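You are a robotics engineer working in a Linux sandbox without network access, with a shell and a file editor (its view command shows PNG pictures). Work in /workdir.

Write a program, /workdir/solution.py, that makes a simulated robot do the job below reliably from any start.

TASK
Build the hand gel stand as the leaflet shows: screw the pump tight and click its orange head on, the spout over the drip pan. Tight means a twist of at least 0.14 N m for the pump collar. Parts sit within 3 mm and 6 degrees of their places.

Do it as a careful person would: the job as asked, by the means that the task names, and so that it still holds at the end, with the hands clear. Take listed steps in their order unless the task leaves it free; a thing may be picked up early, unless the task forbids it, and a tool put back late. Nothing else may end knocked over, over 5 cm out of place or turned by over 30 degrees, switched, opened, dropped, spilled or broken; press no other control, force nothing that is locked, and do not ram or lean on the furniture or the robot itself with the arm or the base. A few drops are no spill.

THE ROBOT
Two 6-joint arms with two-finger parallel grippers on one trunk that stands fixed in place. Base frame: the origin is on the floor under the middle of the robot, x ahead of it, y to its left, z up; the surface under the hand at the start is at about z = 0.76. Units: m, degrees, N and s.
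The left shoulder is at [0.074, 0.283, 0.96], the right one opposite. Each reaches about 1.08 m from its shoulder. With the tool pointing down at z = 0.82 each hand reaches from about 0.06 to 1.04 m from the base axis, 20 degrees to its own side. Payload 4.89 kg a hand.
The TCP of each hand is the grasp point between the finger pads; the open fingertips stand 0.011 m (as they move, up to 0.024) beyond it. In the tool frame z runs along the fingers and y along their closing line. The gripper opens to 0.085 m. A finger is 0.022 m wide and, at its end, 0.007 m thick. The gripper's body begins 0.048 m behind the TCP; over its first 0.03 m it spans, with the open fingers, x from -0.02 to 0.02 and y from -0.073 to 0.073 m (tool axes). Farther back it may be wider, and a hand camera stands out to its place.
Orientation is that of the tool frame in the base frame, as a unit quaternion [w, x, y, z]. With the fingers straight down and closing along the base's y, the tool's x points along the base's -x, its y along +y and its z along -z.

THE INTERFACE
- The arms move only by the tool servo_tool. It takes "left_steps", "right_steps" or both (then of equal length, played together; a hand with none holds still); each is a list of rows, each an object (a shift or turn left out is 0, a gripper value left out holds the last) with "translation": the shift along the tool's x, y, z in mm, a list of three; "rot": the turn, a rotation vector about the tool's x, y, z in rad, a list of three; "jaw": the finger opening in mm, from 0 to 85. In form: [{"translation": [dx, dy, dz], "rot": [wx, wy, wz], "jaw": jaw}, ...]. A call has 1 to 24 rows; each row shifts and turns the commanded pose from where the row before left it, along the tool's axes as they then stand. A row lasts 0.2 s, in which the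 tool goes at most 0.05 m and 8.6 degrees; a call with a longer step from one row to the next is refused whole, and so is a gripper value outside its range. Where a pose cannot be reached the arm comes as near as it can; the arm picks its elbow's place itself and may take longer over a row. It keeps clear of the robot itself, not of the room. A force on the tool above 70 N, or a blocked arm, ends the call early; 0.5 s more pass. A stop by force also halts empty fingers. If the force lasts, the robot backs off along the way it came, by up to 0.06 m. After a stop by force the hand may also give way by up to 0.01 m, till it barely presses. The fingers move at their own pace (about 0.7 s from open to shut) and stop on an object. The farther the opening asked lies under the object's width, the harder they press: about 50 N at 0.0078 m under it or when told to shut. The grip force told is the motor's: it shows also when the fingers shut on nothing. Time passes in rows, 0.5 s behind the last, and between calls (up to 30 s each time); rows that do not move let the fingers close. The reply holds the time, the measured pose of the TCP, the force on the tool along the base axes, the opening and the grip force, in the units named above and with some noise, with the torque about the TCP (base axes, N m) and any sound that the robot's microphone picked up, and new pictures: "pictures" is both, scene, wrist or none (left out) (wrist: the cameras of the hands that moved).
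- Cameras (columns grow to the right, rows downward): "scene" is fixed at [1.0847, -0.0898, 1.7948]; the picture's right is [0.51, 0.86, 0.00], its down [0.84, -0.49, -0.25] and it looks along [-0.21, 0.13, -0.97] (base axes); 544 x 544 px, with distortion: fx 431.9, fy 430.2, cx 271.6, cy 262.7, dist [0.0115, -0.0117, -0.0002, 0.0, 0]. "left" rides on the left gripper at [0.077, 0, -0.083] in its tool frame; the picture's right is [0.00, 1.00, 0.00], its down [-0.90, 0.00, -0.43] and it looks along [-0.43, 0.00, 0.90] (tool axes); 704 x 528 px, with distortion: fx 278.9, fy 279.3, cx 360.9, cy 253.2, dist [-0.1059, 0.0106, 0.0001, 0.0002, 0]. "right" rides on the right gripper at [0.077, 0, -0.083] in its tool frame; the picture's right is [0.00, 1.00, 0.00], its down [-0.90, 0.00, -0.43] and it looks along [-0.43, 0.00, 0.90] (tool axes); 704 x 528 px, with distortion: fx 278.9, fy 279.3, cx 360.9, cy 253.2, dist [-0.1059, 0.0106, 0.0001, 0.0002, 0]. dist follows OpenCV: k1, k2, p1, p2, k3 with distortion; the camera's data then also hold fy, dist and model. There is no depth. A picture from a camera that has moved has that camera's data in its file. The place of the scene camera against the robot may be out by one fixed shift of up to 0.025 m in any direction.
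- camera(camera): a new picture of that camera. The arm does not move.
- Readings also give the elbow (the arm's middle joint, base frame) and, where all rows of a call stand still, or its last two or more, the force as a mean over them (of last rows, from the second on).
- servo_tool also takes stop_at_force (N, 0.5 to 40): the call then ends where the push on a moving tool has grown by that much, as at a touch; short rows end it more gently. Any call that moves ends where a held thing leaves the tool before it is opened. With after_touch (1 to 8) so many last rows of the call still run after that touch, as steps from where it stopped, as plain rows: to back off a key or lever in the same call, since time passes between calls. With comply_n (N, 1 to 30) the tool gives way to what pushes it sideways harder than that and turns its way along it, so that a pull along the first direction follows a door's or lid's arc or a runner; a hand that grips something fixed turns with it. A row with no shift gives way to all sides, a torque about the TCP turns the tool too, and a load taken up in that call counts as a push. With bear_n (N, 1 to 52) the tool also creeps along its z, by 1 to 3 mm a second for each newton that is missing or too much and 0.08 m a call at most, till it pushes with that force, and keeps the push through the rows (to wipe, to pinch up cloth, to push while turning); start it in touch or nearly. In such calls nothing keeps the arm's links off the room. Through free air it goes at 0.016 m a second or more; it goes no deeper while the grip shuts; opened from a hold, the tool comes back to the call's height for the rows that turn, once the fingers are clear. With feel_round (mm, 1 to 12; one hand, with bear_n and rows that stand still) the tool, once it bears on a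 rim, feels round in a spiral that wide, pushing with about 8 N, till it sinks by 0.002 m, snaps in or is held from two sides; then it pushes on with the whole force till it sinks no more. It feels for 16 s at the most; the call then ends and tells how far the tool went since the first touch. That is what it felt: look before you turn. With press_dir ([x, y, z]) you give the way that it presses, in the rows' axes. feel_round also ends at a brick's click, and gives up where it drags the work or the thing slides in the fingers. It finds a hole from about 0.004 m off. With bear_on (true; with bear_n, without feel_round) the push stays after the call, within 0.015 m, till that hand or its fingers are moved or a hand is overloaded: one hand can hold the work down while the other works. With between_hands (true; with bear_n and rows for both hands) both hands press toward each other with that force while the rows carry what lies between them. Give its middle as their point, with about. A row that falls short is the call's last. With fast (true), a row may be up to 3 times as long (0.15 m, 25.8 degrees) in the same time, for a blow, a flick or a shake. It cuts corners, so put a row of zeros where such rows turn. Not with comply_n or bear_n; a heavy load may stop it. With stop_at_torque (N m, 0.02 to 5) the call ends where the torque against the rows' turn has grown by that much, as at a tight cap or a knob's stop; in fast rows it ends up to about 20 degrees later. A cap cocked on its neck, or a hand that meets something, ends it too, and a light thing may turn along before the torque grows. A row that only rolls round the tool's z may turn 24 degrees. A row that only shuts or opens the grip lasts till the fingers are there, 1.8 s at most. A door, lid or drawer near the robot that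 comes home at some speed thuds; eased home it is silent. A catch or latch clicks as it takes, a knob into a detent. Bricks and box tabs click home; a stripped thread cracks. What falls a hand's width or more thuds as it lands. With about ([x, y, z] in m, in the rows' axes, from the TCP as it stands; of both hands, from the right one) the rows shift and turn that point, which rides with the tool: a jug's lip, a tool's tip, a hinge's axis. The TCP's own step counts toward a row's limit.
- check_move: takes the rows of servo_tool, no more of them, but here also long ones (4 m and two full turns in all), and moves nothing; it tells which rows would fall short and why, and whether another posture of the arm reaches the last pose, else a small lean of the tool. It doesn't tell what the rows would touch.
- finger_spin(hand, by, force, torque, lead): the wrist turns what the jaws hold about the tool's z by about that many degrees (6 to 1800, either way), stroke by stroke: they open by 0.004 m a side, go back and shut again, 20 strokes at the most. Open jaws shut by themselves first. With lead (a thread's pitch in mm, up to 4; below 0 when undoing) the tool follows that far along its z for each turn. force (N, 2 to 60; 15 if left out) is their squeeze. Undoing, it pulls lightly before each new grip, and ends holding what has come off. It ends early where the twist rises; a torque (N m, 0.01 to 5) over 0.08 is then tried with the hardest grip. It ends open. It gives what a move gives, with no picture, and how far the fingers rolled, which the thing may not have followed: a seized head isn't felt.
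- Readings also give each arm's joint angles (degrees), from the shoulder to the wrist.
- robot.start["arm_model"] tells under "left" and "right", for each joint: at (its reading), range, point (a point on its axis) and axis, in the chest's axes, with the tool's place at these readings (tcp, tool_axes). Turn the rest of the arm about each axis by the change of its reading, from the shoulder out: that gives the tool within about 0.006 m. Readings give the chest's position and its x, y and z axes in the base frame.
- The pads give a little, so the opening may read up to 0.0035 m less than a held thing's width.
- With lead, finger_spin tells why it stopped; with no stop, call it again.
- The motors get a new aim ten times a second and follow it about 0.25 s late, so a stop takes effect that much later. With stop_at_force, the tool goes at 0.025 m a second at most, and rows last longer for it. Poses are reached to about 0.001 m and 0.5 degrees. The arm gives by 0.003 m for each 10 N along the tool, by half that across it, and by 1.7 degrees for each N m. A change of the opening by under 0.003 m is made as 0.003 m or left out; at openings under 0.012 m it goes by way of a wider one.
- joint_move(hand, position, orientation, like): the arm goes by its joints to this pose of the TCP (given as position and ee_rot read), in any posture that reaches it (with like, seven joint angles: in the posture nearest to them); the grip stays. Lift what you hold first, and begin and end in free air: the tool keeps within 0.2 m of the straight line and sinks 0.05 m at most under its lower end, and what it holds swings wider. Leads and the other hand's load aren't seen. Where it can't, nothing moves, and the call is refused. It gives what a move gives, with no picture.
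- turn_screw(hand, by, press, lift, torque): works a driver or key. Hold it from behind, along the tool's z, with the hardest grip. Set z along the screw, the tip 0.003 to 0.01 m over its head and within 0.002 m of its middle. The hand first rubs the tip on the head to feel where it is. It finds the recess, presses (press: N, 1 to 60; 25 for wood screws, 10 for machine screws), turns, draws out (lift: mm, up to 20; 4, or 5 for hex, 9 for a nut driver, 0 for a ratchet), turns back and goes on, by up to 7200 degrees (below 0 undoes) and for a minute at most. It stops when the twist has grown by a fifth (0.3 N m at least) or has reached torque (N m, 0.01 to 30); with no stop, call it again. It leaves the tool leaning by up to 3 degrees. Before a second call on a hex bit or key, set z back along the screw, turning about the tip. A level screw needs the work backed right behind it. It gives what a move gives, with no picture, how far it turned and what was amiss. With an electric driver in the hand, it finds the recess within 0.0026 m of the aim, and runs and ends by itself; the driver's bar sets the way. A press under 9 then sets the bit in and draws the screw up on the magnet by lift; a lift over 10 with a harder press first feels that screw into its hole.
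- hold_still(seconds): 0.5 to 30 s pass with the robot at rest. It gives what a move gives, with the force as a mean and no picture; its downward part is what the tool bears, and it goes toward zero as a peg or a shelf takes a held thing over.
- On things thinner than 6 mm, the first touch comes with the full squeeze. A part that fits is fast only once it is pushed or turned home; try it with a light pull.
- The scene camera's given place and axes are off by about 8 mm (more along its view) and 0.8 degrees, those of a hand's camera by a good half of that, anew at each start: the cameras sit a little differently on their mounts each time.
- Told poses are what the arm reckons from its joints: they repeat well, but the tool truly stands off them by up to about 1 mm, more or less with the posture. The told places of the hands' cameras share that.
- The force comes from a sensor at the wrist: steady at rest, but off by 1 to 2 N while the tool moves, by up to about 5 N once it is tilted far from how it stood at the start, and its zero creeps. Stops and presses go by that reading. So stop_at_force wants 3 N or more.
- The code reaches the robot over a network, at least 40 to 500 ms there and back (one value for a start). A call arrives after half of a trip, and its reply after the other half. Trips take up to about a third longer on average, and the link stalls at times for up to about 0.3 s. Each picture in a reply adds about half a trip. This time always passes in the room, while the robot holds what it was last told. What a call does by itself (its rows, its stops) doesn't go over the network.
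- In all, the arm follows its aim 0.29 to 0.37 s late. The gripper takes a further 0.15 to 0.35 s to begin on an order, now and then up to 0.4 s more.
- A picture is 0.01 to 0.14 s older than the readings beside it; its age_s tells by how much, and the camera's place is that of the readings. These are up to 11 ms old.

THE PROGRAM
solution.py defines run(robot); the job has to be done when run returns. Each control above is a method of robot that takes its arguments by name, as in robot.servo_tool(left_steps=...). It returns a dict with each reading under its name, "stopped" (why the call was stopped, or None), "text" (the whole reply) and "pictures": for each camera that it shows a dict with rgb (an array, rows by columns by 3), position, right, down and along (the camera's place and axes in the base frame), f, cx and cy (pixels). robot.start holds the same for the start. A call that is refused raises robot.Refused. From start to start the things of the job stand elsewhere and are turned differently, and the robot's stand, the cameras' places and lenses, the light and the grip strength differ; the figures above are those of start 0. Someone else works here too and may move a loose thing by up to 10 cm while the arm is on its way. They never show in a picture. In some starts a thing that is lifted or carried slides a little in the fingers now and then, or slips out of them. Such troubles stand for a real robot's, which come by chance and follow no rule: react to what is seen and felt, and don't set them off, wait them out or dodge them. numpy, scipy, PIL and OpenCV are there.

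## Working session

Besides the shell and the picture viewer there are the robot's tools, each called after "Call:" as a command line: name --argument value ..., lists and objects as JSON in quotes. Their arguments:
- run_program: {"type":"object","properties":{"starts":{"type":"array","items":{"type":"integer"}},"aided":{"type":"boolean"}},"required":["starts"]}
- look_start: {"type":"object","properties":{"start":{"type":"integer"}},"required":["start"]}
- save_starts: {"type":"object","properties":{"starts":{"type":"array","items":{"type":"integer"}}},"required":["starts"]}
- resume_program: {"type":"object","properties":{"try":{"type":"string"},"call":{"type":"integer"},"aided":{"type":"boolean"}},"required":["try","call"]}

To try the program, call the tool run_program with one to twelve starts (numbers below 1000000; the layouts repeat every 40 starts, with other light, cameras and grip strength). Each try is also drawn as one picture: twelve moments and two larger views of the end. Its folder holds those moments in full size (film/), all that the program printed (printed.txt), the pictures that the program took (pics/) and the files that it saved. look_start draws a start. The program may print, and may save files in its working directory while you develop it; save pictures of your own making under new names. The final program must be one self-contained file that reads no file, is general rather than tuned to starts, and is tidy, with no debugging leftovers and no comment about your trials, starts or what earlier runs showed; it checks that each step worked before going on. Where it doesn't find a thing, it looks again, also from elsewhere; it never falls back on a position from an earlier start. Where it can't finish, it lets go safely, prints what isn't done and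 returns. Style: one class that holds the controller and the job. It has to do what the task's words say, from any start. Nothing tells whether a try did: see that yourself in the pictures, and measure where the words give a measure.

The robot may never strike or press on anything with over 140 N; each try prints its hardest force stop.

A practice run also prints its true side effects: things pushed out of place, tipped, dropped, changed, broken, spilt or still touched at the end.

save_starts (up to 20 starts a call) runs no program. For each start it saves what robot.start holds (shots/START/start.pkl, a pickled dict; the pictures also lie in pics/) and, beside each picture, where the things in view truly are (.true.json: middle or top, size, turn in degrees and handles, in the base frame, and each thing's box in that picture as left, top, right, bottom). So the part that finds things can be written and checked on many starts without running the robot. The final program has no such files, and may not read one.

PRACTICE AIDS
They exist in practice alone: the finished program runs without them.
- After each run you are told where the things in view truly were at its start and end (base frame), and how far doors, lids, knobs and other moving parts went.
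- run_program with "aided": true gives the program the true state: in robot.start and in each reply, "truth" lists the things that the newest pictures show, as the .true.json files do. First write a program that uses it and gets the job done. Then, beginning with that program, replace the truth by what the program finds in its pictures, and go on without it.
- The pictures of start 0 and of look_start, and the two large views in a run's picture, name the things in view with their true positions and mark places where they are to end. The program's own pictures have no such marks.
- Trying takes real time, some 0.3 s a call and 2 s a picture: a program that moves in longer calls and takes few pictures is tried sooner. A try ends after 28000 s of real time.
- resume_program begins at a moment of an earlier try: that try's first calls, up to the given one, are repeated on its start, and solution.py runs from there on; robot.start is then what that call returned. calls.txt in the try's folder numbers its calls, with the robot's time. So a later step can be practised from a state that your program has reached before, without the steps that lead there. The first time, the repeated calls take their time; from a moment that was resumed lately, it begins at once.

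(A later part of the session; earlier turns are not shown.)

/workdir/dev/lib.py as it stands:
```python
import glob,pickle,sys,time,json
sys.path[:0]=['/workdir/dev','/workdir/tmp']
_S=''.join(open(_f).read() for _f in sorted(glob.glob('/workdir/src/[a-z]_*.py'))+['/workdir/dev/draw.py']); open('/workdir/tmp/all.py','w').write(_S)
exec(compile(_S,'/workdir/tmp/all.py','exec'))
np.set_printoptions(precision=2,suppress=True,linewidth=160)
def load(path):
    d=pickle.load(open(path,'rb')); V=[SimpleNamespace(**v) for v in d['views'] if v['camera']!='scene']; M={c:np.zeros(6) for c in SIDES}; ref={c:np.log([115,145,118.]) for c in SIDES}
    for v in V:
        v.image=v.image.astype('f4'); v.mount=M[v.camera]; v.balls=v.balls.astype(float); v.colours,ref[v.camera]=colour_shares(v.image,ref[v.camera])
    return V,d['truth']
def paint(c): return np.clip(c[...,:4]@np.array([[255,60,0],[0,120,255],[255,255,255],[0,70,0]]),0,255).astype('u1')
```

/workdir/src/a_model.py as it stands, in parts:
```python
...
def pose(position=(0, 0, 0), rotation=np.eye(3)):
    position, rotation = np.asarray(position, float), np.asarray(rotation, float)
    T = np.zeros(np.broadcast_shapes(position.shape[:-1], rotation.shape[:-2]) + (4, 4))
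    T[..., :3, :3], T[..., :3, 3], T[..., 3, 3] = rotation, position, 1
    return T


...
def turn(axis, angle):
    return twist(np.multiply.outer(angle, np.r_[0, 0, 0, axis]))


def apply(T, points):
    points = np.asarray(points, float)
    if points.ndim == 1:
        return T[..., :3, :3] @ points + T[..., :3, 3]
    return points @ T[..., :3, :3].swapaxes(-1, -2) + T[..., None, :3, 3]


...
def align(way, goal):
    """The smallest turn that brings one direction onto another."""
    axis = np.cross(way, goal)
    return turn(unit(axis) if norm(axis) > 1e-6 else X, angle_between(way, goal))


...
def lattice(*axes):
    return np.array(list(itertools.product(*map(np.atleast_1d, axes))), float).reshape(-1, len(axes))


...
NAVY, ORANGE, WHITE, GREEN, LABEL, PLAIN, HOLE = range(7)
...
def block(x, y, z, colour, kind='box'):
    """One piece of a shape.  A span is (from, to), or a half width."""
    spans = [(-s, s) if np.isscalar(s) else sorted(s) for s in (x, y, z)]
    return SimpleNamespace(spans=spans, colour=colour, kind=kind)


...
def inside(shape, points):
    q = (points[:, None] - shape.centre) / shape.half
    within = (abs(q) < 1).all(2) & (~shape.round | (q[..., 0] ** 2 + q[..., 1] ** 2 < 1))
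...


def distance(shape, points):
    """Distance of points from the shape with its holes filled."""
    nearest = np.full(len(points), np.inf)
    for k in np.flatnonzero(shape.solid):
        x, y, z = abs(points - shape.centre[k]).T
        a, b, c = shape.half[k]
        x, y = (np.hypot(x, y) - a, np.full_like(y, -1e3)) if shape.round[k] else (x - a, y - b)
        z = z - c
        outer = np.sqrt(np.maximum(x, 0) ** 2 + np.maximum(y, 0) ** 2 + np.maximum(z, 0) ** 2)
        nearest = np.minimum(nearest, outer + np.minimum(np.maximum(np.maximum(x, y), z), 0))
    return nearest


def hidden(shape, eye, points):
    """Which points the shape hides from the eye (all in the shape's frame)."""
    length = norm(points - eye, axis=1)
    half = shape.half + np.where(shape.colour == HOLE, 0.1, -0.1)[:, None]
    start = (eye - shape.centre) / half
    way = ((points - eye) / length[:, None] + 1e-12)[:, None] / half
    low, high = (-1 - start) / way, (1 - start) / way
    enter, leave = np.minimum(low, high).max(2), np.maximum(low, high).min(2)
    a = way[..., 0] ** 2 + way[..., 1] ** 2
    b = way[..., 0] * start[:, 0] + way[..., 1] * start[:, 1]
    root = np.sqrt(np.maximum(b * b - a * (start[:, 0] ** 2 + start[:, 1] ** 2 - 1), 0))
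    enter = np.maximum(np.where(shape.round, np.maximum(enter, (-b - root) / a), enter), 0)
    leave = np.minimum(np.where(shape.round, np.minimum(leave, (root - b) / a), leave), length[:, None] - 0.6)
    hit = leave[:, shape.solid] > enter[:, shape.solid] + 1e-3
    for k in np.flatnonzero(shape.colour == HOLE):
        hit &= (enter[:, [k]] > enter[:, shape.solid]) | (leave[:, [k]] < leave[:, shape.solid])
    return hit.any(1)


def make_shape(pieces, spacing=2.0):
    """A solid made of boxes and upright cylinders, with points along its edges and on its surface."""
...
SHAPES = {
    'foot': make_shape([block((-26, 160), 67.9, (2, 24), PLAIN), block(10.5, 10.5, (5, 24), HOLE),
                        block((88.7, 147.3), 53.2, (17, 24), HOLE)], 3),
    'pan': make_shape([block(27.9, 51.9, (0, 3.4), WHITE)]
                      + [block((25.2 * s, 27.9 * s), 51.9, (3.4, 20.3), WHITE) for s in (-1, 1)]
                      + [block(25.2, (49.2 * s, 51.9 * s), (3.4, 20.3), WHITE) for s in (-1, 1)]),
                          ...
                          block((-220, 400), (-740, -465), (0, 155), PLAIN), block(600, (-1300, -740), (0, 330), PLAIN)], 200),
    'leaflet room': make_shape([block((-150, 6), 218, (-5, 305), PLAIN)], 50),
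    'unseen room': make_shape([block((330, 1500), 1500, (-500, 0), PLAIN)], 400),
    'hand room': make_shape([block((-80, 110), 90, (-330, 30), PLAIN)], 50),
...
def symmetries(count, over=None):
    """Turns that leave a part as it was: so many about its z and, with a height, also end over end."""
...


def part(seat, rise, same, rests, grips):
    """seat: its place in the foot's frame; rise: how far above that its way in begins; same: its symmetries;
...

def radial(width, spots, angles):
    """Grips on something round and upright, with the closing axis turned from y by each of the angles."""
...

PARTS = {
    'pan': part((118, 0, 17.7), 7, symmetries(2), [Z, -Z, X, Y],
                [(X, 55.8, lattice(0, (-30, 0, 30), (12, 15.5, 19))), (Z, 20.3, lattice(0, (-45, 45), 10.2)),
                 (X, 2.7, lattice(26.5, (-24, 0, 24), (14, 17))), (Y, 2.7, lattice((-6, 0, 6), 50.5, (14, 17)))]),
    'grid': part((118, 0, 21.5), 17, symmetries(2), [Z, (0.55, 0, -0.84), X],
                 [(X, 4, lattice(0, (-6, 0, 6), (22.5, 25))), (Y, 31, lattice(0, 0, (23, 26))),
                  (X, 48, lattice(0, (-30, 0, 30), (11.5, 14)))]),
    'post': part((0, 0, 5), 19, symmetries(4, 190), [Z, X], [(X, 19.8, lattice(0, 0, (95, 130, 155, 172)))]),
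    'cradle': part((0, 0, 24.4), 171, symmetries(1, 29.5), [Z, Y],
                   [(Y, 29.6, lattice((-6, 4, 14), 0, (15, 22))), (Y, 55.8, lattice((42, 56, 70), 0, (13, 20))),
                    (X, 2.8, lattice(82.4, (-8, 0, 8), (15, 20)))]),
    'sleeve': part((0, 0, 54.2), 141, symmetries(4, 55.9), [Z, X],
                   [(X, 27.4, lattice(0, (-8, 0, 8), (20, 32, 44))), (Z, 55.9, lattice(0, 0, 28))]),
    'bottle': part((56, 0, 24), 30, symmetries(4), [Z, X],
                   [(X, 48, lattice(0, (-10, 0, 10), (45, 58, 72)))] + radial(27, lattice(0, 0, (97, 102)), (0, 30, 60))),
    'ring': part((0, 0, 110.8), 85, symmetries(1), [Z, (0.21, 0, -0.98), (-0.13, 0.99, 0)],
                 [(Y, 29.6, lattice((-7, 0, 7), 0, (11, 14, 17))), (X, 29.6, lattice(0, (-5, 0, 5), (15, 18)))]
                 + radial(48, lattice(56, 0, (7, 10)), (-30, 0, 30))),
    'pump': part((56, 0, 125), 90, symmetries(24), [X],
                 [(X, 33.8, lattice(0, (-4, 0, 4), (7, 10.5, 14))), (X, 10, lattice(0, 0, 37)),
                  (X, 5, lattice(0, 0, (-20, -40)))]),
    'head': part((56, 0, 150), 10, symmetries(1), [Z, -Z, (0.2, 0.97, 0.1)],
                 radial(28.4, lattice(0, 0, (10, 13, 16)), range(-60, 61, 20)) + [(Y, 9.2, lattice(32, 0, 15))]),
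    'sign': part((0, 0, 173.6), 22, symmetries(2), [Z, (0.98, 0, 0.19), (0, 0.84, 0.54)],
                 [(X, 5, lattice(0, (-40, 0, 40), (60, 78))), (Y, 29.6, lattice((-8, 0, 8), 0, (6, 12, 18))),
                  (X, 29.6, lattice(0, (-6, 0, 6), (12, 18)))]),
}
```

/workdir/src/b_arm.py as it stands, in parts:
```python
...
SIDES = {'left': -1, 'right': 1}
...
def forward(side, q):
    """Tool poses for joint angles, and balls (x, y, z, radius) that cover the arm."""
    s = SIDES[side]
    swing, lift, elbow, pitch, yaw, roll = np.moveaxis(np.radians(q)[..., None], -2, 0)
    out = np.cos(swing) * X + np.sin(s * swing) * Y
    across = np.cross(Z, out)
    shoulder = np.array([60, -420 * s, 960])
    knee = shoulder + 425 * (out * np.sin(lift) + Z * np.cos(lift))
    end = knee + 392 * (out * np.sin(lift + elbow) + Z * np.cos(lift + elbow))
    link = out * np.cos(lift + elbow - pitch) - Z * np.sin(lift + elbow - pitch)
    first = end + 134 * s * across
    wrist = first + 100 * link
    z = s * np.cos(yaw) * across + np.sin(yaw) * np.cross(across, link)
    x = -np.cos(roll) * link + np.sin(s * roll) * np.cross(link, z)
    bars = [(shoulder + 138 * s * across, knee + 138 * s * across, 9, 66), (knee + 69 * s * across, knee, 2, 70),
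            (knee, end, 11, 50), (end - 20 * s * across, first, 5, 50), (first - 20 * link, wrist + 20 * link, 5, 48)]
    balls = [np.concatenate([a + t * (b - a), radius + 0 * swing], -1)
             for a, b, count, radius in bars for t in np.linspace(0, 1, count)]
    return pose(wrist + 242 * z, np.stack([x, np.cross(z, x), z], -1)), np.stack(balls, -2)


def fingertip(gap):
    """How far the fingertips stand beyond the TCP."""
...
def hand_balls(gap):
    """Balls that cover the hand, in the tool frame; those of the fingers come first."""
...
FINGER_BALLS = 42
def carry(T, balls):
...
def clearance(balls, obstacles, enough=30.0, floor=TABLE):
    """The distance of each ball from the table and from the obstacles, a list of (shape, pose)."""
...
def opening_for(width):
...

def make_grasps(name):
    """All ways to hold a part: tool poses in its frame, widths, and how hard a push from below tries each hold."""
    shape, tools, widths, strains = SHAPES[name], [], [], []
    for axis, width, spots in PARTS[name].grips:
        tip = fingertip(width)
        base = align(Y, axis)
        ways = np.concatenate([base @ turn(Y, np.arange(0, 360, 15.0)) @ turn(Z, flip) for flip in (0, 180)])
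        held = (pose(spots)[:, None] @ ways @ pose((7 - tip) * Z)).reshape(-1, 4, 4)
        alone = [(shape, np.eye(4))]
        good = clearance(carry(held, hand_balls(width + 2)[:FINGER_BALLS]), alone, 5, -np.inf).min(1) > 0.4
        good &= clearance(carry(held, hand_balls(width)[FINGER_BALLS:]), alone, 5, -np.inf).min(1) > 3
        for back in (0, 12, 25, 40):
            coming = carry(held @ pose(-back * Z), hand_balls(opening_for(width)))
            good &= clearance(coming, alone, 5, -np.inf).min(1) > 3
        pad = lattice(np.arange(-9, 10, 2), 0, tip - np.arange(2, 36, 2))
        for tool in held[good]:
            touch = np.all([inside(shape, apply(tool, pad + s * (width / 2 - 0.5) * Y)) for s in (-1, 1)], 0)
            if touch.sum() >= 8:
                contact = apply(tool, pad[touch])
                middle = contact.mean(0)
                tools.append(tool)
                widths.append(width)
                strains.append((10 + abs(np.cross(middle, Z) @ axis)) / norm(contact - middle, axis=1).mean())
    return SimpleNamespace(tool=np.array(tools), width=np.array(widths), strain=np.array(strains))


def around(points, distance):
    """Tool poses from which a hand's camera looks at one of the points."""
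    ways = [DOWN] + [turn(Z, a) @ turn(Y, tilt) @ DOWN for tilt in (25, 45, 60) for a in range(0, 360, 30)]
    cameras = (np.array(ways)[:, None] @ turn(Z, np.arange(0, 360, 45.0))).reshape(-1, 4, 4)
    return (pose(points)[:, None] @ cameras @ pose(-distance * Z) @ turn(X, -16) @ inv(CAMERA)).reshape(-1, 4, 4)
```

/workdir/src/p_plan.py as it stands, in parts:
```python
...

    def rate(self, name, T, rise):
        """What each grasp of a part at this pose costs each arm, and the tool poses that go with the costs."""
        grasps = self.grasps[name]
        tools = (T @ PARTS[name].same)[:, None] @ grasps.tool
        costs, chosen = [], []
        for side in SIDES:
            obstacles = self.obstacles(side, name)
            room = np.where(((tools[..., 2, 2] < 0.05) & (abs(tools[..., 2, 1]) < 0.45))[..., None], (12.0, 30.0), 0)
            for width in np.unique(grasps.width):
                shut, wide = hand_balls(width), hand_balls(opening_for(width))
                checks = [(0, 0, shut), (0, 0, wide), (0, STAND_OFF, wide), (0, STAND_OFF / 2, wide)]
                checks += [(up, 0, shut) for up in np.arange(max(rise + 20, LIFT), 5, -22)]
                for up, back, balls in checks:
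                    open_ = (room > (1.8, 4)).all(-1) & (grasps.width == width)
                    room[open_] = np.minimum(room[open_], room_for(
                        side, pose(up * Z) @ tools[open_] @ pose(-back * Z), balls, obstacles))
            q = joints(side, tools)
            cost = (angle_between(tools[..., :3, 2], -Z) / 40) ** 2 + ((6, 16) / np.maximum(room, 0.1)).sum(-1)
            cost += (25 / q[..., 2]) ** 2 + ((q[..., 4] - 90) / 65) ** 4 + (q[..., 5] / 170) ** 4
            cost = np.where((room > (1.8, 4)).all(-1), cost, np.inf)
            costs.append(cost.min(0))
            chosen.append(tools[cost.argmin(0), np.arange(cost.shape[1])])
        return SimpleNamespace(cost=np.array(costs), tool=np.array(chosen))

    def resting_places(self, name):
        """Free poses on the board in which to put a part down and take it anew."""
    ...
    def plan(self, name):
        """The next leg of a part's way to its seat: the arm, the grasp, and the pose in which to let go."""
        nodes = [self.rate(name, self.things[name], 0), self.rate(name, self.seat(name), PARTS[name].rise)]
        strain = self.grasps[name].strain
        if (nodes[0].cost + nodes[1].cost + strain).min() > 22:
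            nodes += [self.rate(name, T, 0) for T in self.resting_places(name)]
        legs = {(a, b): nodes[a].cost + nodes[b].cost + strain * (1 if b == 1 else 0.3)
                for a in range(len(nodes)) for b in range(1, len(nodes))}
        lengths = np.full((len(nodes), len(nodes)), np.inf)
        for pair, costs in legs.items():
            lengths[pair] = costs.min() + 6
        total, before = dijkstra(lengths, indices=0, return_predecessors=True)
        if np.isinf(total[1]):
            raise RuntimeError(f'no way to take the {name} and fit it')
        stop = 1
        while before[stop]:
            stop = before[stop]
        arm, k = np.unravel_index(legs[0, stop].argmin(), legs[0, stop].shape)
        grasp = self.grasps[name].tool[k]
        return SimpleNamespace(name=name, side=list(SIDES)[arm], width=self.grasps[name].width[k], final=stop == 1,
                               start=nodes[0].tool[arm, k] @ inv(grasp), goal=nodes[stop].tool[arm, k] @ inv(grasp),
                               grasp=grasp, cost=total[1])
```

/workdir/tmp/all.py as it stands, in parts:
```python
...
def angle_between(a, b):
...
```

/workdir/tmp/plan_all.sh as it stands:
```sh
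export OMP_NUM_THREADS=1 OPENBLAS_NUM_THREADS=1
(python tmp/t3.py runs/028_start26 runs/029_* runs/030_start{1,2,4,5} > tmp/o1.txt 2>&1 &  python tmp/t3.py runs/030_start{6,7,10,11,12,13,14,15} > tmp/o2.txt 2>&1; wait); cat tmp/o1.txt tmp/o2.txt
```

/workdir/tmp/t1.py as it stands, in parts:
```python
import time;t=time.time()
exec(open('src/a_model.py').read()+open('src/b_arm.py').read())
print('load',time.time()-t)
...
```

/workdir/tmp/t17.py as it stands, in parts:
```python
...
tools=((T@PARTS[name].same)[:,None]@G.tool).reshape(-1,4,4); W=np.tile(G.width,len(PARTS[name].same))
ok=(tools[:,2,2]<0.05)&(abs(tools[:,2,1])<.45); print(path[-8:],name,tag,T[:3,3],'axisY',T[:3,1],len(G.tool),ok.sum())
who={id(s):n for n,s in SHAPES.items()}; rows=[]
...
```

```bash
cd /workdir; python - <<'E'
s=open('src/a_model.py').read()
a=s.index('def distance('); b=s.index('def hidden(')
s=s[:a]+'''def distance(shape, points):
    """Distance of points from the shape, whose small holes count as filled."""
    nearest = np.full(len(points), np.inf)
    for k in np.flatnonzero(shape.solid | ((shape.colour == HOLE) & (shape.half[:, 0] > 20))):
        x, y, z = abs(points - shape.centre[k]).T
        a, b, c = shape.half[k]
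        x, y = (np.hypot(x, y) - a, np.full_like(y, -1e3)) if shape.round[k] else (x - a, y - b)
        if shape.solid[k]:
            outer = np.sqrt(np.maximum(x, 0) ** 2 + np.maximum(y, 0) ** 2 + np.maximum(z - c, 0) ** 2)
            nearest = np.minimum(nearest, outer + np.minimum(np.maximum(np.maximum(x, y), z - c), 0))
        else:
            nearest = np.maximum(nearest, np.minimum(-np.maximum(x, y), points[:, 2] - shape.centre[k, 2] + c))
    return nearest


'''+s[b:]
s=s.replace("""    'leaflet room': make_shape([block((-150, 6), 218, (-5, 305), PLAIN)], 50),
""","""    'easel': make_shape([block((-back, 2), 214, (-5, top), PLAIN)
                         for back, top in ((175, 115), (115, 195), (55, 265), (10, 302))], 50),
""")
a=s.index('PARTS = {')
s=s[:a]+'''PARTS = {
    'pan': part((118, 0, 17.7), 7, symmetries(2), [Z, -Z, X, Y],
                [(X, 55.8, lattice(0, (-30, 0, 30), (12, 16))), (Z, 20.3, lattice(0, (-45, 45), 10.2)),
                 (X, 2.7, lattice(26.5, (-24, 24), 14)), (Y, 2.7, lattice((-8, 8), 50.5, 14))]),
    'grid': part((118, 0, 21.5), 17, symmetries(2), [Z, (0.55, 0, -0.84), X],
                 [(X, 4, lattice(0, (-6, 0, 6), 22.5)), (Y, 31, lattice(0, 0, 23)),
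                  (X, 48, lattice(0, (-30, 0, 30), 11.5))]),
    'post': part((0, 0, 5), 19, symmetries(4, 190), [Z, X], [(X, 19.8, lattice(0, 0, (95, 130, 155, 172)))]),
    'cradle': part((0, 0, 24.4), 171, symmetries(1, 29.5), [Z, Y],
                   [(Y, 29.6, lattice((-6, 4, 14), 0, (15, 22))), (Y, 55.8, lattice((42, 56, 70), 0, (13, 20))),
                    (X, 2.8, lattice(82.4, (-8, 0, 8), (12, 18)))]),
    'sleeve': part((0, 0, 54.2), 141, symmetries(4, 55.9), [Z, X],
                   [(X, 27.4, lattice(0, (-8, 0, 8), (20, 32, 44))), (Z, 55.9, lattice(0, 0, 28))]),
    'bottle': part((56, 0, 24), 30, symmetries(4), [Z, X],
                   [(X, 48, lattice(0, (-10, 0, 10), (45, 58, 72)))] + radial(27, lattice(0, 0, 97), (0, 30, 60))),
    'ring': part((0, 0, 110.8), 85, symmetries(1), [Z, (0.21, 0, -0.98), (-0.13, 0.99, 0)],
                 [(Y, 29.6, lattice((-7, 0, 7), 0, (11, 15))), (X, 29.6, lattice(0, (-5, 5), 15))]
                 + radial(48, lattice(56, 0, 7), (-30, 0, 30))),
    'pump': part((56, 0, 125), 90, symmetries(24), [X],
                 [(X, 33.8, lattice(0, (-4, 0, 4), (7, 10.5, 14))), (X, 10, lattice(0, 0, 37)),
                  (X, 5, lattice(0, 0, (-20, -40)))]),
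    'head': part((56, 0, 150), 10, symmetries(1), [Z, -Z, (0.2, 0.97, 0.1)],
                 radial(28.4, lattice(0, 0, (10, 14)), range(-60, 61, 20)) + [(Y, 9.2, lattice(32, 0, 15))]),
    'sign': part((0, 0, 173.6), 22, symmetries(2), [Z, (0.98, 0, 0.19), (0, 0.84, 0.54)],
                 [(X, 5, lattice(0, (-40, 0, 40), (60, 78))), (Y, 29.6, lattice((-8, 0, 8), 0, (6, 12, 18))),
                  (X, 29.6, lattice(0, (-6, 0, 6), (12, 18)))]),
}
'''
open('src/a_model.py','w').write(s)
s=open('src/m_move.py').read().replace("'leaflet room'","'easel'"); open('src/m_move.py','w').write(s)
s=open('src/b_arm.py').read()
s=s.replace('''    bars = [(shoulder + 138 * s * across, knee + 138 * s * across, 9, 66), (knee + 69 * s * across, knee, 2, 70),
            (knee, end, 11, 50), (end - 20 * s * across, first, 5, 50), (first - 20 * link, wrist + 20 * link, 5, 48)]
''','''    bars = [(shoulder + 138 * s * across, knee + 138 * s * across, 12, 59), (knee + 92 * s * across, knee, 3, 63),
            (knee, end, 14, 45), (end - 20 * s * across, first, 6, 46), (first - 20 * link, wrist + 20 * link, 6, 45)]
''')
a=s.index('def make_grasps'); b=s.index('def around')
s=s[:a]+'''def make_grasps(name):
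    """All ways to hold a part: tool poses in its frame, widths, and how hard a push from below tries each hold."""
    shape, tools, widths, strains = SHAPES[name], [], [], []
    for axis, width, spots in PARTS[name].grips:
        tip = fingertip(width)
        ways = np.concatenate([align(Y, axis) @ turn(Y, np.arange(0, 360, 15.0)) @ turn(Z, flip) for flip in (0, 180)])
        held = (pose(spots)[:, None] @ ways).reshape(-1, 1, 4, 4) @ pose(np.outer(np.arange(7, -10, -2) - tip, Z))
        shut, alone = hand_balls(width + 2), [(shape, np.eye(4))]
        good = clearance(carry(held, shut[:FINGER_BALLS]), alone, 5, -np.inf).min(-1) > 0.4
        good[good] = clearance(carry(held[good], shut[FINGER_BALLS:]), alone, 5, -np.inf).min(-1) > 3
        for back in (0, 12, 25, 40):
            coming = carry(held[good] @ pose(-back * Z), hand_balls(opening_for(width)))
            good[good] = clearance(coming, alone, 5, -np.inf).min(-1) > 2.5
        raised = good & (apply(held, shut[:FINGER_BALLS, :3])[..., 2].min(-1) > shape.low[2] + 4)
        deepest = np.any([some & (some.cumsum(1) == 1) for some in (good, raised)], 0)
        pad = lattice(np.arange(-10, 11, 2), 0, tip - np.arange(1, 36, 2))
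        for tool in held[deepest]:
            touch = np.all([inside(shape, apply(tool, pad + s * (width / 2 - 0.5) * Y)) for s in (-1, 1)], 0)
            if touch.sum() >= 8:
                contact = apply(tool, pad[touch])
                middle = contact.mean(0)
                tools.append(tool)
                widths.append(width)
                strains.append((10 + abs(np.cross(middle, Z) @ axis)) / norm(contact - middle, axis=1).mean())
    return SimpleNamespace(tool=np.array(tools), width=np.array(widths), strain=np.array(strains))


'''+s[b:]
open('src/b_arm.py','w').write(s)
s=open('src/p_plan.py').read()
s=s.replace("def rate(self, name, T, rise):","def rate(self, name, T, rise, useful=True):")
s=s.replace("""        for side in SIDES:
            obstacles = self.obstacles(side, name)
            room = np.where(((tools[..., 2, 2] < 0.05) & (abs(tools[..., 2, 1]) < 0.45))[..., None], (12.0, 30.0), 0)
""","""        for side, wanted in zip(SIDES, np.broadcast_to(useful, (2, len(grasps.tool)))):
            obstacles = self.obstacles(side, name)
            room = np.where((wanted & (tools[..., 2, 2] < 0.05) & (abs(tools[..., 2, 1]) < 0.8))[..., None], (12.0, 30.0), 0)
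""")
a=s.index("        if (nodes[0].cost + nodes[1].cost + strain).min() > 22:"); b=s.index("        if np.isinf(total[1]):")
s=s[:a]+'''        known = np.isfinite(nodes[0].cost) | np.isfinite(nodes[1].cost)
        for useful, enough in ((None, 28), (known, 50), (True, np.inf)):
            if useful is not None and all(np.isfinite(node.cost).any() for node in nodes[:2]):
                nodes[2:] = [self.rate(name, T, 0, useful) for T in self.resting_places(name)]
            legs = {(a, b): nodes[a].cost + nodes[b].cost + strain * (1 if b == 1 else 0.3)
                    for a in range(len(nodes)) for b in range(1, len(nodes))}
            lengths = np.full((len(nodes), len(nodes)), np.inf)
            for pair, costs in legs.items():
                lengths[pair] = costs.min() + 6
            total, before = dijkstra(lengths, indices=0, return_predecessors=True)
            if total[1] < enough:
                break
'''+s[b:]
open('src/p_plan.py','w').write(s)
E
python - <<'E'
exec(open('/workdir/dev/lib.py').read())
t0=time.time(); print({n:len(make_grasps(n).tool) for n in PARTS},time.time()-t0)
E
bash tmp/plan_all.sh
```

```text
{'pan': 376, 'grid': 243, 'post': 140, 'cradle': 570, 'sleeve': 480, 'bottle': 442, 'ring': 480, 'pump': 486, 'head': 560, 'sign': 674} 2.056342601776123
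26: paR33>R23 grL11 poL9 crFAIL slR14 boL11 riL15 puL25>L15 heL13 siL23>L14 9s
0: paR23 grR11 poL9 crFAIL slR15 boL11 riL15 puR24>R14 heL27>L12 siL9 8s
3: paL11 grL10 poL9 crL15 slL15 boR10 riL15 puR17 heL12 siR10 4s
8: paR12 grR10 poR9 crR28>L19 slR15 boL11 riL29>L15 puL15 heR13 siR23>R13 8s
9: paL22 grL10 poL9 crR15 slL15 boR16 riR15 puR23>R13 heL12 siR9 9s
1: paFAIL grR12 poR9 crFAIL slR15 boL11 riL25>L15 puR17 heL25>L13 siL10 3s
2: paR22>R12 grR10 poR9 crFAIL slR15 boL11 riL15 puR24>R15 heFAIL siL9 8s
4: paL11 grL12 poL9 crL16 slR14 boR10 riR15 puL17 heL12 siR9 3s
5: paL11 grL10 poL9 crL16 slL15 boR10 riR15 puR17 heR13 siR9 3s
6: paR11 grL10 poR9 crR18 slL15 boR10 riR14 puR20 heR13 siR9 3s
7: paL11 grL10 poL9 crL15 slL15 boR10 riR15 puL14 heL12 siR10 4s
10: paR11 grR10 poR9 crR29>R19 slR14 boL11 riL17 puL17 heL12 siL9 4s
11: paR23>R12 grR10 poR9 crFAIL slR14 boL11 riL15 puR24>R14 heFAIL siL9 8s
12: paR22>L13 grR12 poL9 crFAIL slR14 boL11 riL16 puL23>R14 heFAIL siL9 7s
13: paL11 grL10 poL9 crL15 slL15 boR10 riR15 puL14 heL12 siR9 4s
14: paR22>R11 grR10 poR9 crR28>R19 slR16 boR11 riL15 puR16 heFAIL siR23>R13 8s
15: paL11 grL10 poL9 crL15 slR14 boR10 riR15 puR20 heL14 siR10 3s
```

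```bash
cd /workdir; sed -i 's/abs(tools\[:,2,1\])<.45/abs(tools[:,2,1])<.8/' tmp/t17.py; python - <<'E'
exec(open('/workdir/dev/lib.py').read())
for n in ('cradle','pan'):
    g=make_grasps(n)
    for w in np.unique(g.width): m=g.width==w; print(n,w,m.sum(),np.unique(angle_between(g.tool[m,:3,2],-Z).round()),g.strain[m].min().round(1),g.strain[m].max().round(1))
E
python tmp/t17.py runs/029_start0 cradle seat 3; python tmp/t17.py runs/030_start1 pan start 3; python tmp/t17.py runs/030_start2 head start 3;  python tmp/t17.py runs/030_start11 head start 3;python tmp/t17.py runs/030_start14 head start 3; python tmp/t17.py runs/030_start12 head start 3
```

```text
cradle 2.8 52 [ 0. 15. 30. 45.] 1.1 2.4
cradle 29.6 210 [  0.  15.  30.  45.  60.  75.  90. 105. 120. 135. 150. 165. 180.] 1.0 3.5
cradle 55.8 308 [  0.  15.  30.  45.  60.  75.  90. 105. 120. 135. 150. 165. 180.] 5.3 13.4
pan 2.7 52 [ 0. 15. 30. 45. 60.] 1.7 8.7
pan 20.3 68 [90.] 0.9 1.8
pan 55.8 256 [  0.  15.  30.  45.  60.  75.  90. 105. 120. 135. 150. 165. 180.] 1.2 8.5
9_start0 cradle seat [740.17  70.23 794.79] axisY [-0.  1. -0.] 570 602
  left reach [312 312 288 312 332 332 330 314 312 310 312 312] 256
  right reach [312 312 292 248 266 268 276 276 292 302 308 310] 246
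    -3.7 left 2.8 tilt 15.0 at [82. -4. 34.] (0, 0, 1) ['pan'] [ 0. 10. 23.  1.]
    -3.7 left 2.8 tilt 0.0 at [82. -8. 35.] (0, 0, 1) ['pan'] [-10.  10.  23.   1.]
    -3.7 left 2.8 tilt 45.0 at [82. 10. 36.] (0, 0, 1) ['pan'] [-10. -10.  23.   1.]
0_start1 pan start [1003.51   12.66  768.81] axisY [-0.25 -0.97  0.06] 376 408
  left reach [1 1 2 1 1] 1
  right reach [ 0  0 20  0  0] 0
    -50.1 left 2.7 tilt 32.0 at [  8. -50.  30.] (0, 0, 0) ['easel'] arm12
0_start2 head start [ 963.62 -162.76  759.46] axisY [ 0.99 -0.12 -0.01] 560 348
  left reach [ 3  3 22 10  6] 3
  right reach [94 94 94 88 92] 88
    -4.7 right 9.2 tilt 30.0 at [40.  0. 30.] (0, 0, 1) ['board'] [ -7. -14.  20.   4.]
    -4.7 right 9.2 tilt 30.0 at [40.  0. 30.] (0, 0, 1) ['board'] [ 7. 14. 20.  4.]
    -4.9 right 9.2 tilt 15.0 at [36.  0. 31.] (0, 0, 1) ['board'] [ -7. -14.  20.   4.]
_start11 head start [996.78 -38.23 759.62] axisY [ 0.19 -0.98 -0.  ] 560 348
  left reach [12 12 44 18 12] 12
  right reach [49 49 49 48 49] 48
    -3.9 right 28.4 tilt 45.0 at [16.  6. 27.] (0, 0, 0) ['easel'] arm10
    -7.9 right 9.2 tilt 30.0 at [40.  0. 30.] (0, 50, 1) ['bottle'] [  80.    0. -104.   25.]
    -8.3 right 28.4 tilt 45.0 at [12.  4. 27.] (0, 0, 1) ['easel'] arm10
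_start14 head start [988.29 -42.52 759.44] axisY [ 0.9  -0.44 -0.04] 560 348
  left reach [12 12 20 12 12] 12
  right reach [58 58 58 54 58] 54
    -10.8 right 9.2 tilt 45.0 at [45.  0. 28.] (0, 0, 0) ['easel'] arm10
    -12.7 right 9.2 tilt 45.0 at [44.  0. 27.] (0, 0, 1) ['easel'] arm10
    -12.9 right 28.4 tilt 45.0 at [16. -6. 27.] (0, 0, 1) ['ring'] arm34
_start12 head start [960.18  90.39 760.32] axisY [ 0.99  0.12 -0.01] 560 348
  left reach [87 87 90 81 87] 81
  right reach [0 0 8 0 0] 0
    -5.7 left 28.4 tilt 29.0 at [-8. -7. 32.] (0, 0, 0) ['board'] [ 10. -20.  22.   1.]
    -5.7 left 28.4 tilt 29.0 at [-8. -7. 32.] (0, 0, 0) ['board'] [-10.  20.  22.   1.]
    -6.8 left 28.4 tilt 29.0 at [-9. -7. 29.] (0, 0, 0) ['board'] [ 10. -20.  22.   1.]
```

```bash
cd /workdir; python - <<'E'
s=open('src/a_model.py').read()
s=s.replace("(X, 2.8, lattice(82.4, (-8, 0, 8), (12, 18)))","(X, 2.8, lattice(82.4, (-8, 0, 8), (17, 25)))")
s=s.replace("range(-60, 61, 20)) + [(Y, 9.2, lattice(32, 0, 15))])","range(-60, 61, 20))\n                 + [(Y, 9.2, lattice(32, 0, 15)), (X, 63.7, lattice(17.6, 0, (11, 15)))])")
open('src/a_model.py','w').write(s)
E
bash tmp/plan_all.sh
```

```text
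26: paR33>R23 grL11 poL9 crR24>L15 slR14 boL11 riL15 puL25>L15 heL13 siL23>L14 10s
0: paR23 grR11 poL9 crL13 slR15 boL11 riL15 puR24>R14 heL27>L12 siL9 8s
3: paL11 grL10 poL9 crR12 slL15 boR10 riL15 puR17 heL12 siR10 4s
8: paR12 grR10 poR9 crR22>R12 slR15 boL11 riL29>L15 puL15 heR13 siR23>R13 8s
9: paL22 grL10 poL9 crR12 slL15 boR16 riR15 puR23>R13 heL12 siR9 9s
1: paFAIL grR12 poR9 crR16 slR15 boL11 riL25>L15 puR17 heL24>L13 siL10 4s
2: paR22>R12 grR10 poR9 crR13 slR15 boL11 riL15 puR24>R15 heR19 siL9 9s
4: paL11 grL12 poL9 crR12 slR14 boR10 riR15 puL17 heL12 siR9 4s
5: paL11 grL10 poL9 crR12 slL15 boR10 riR15 puR17 heR13 siR9 4s
6: paR11 grL10 poR9 crR12 slL15 boR10 riR14 puR20 heR13 siR9 4s
7: paL11 grL10 poL9 crR12 slL15 boR10 riR15 puL14 heL12 siR10 4s
10: paR11 grR10 poR9 crR16 slR14 boL11 riL17 puL17 heL12 siL9 3s
11: paR23>R12 grR10 poR9 crR13 slR14 boL11 riL15 puR24>R14 heFAIL siL9 8s
12: paR22>L13 grR12 poL9 crR23>L13 slR14 boL11 riL16 puL23>R14 heFAIL siL9 9s
13: paL11 grL10 poL9 crL12 slL15 boR10 riR15 puL14 heL12 siR9 4s
14: paR22>R11 grR10 poR9 crR13 slR16 boR11 riL15 puR16 heFAIL siR23>R13 6s
15: paL11 grL10 poL9 crL13 slR14 boR10 riR15 puR20 heL14 siR10 4s
```

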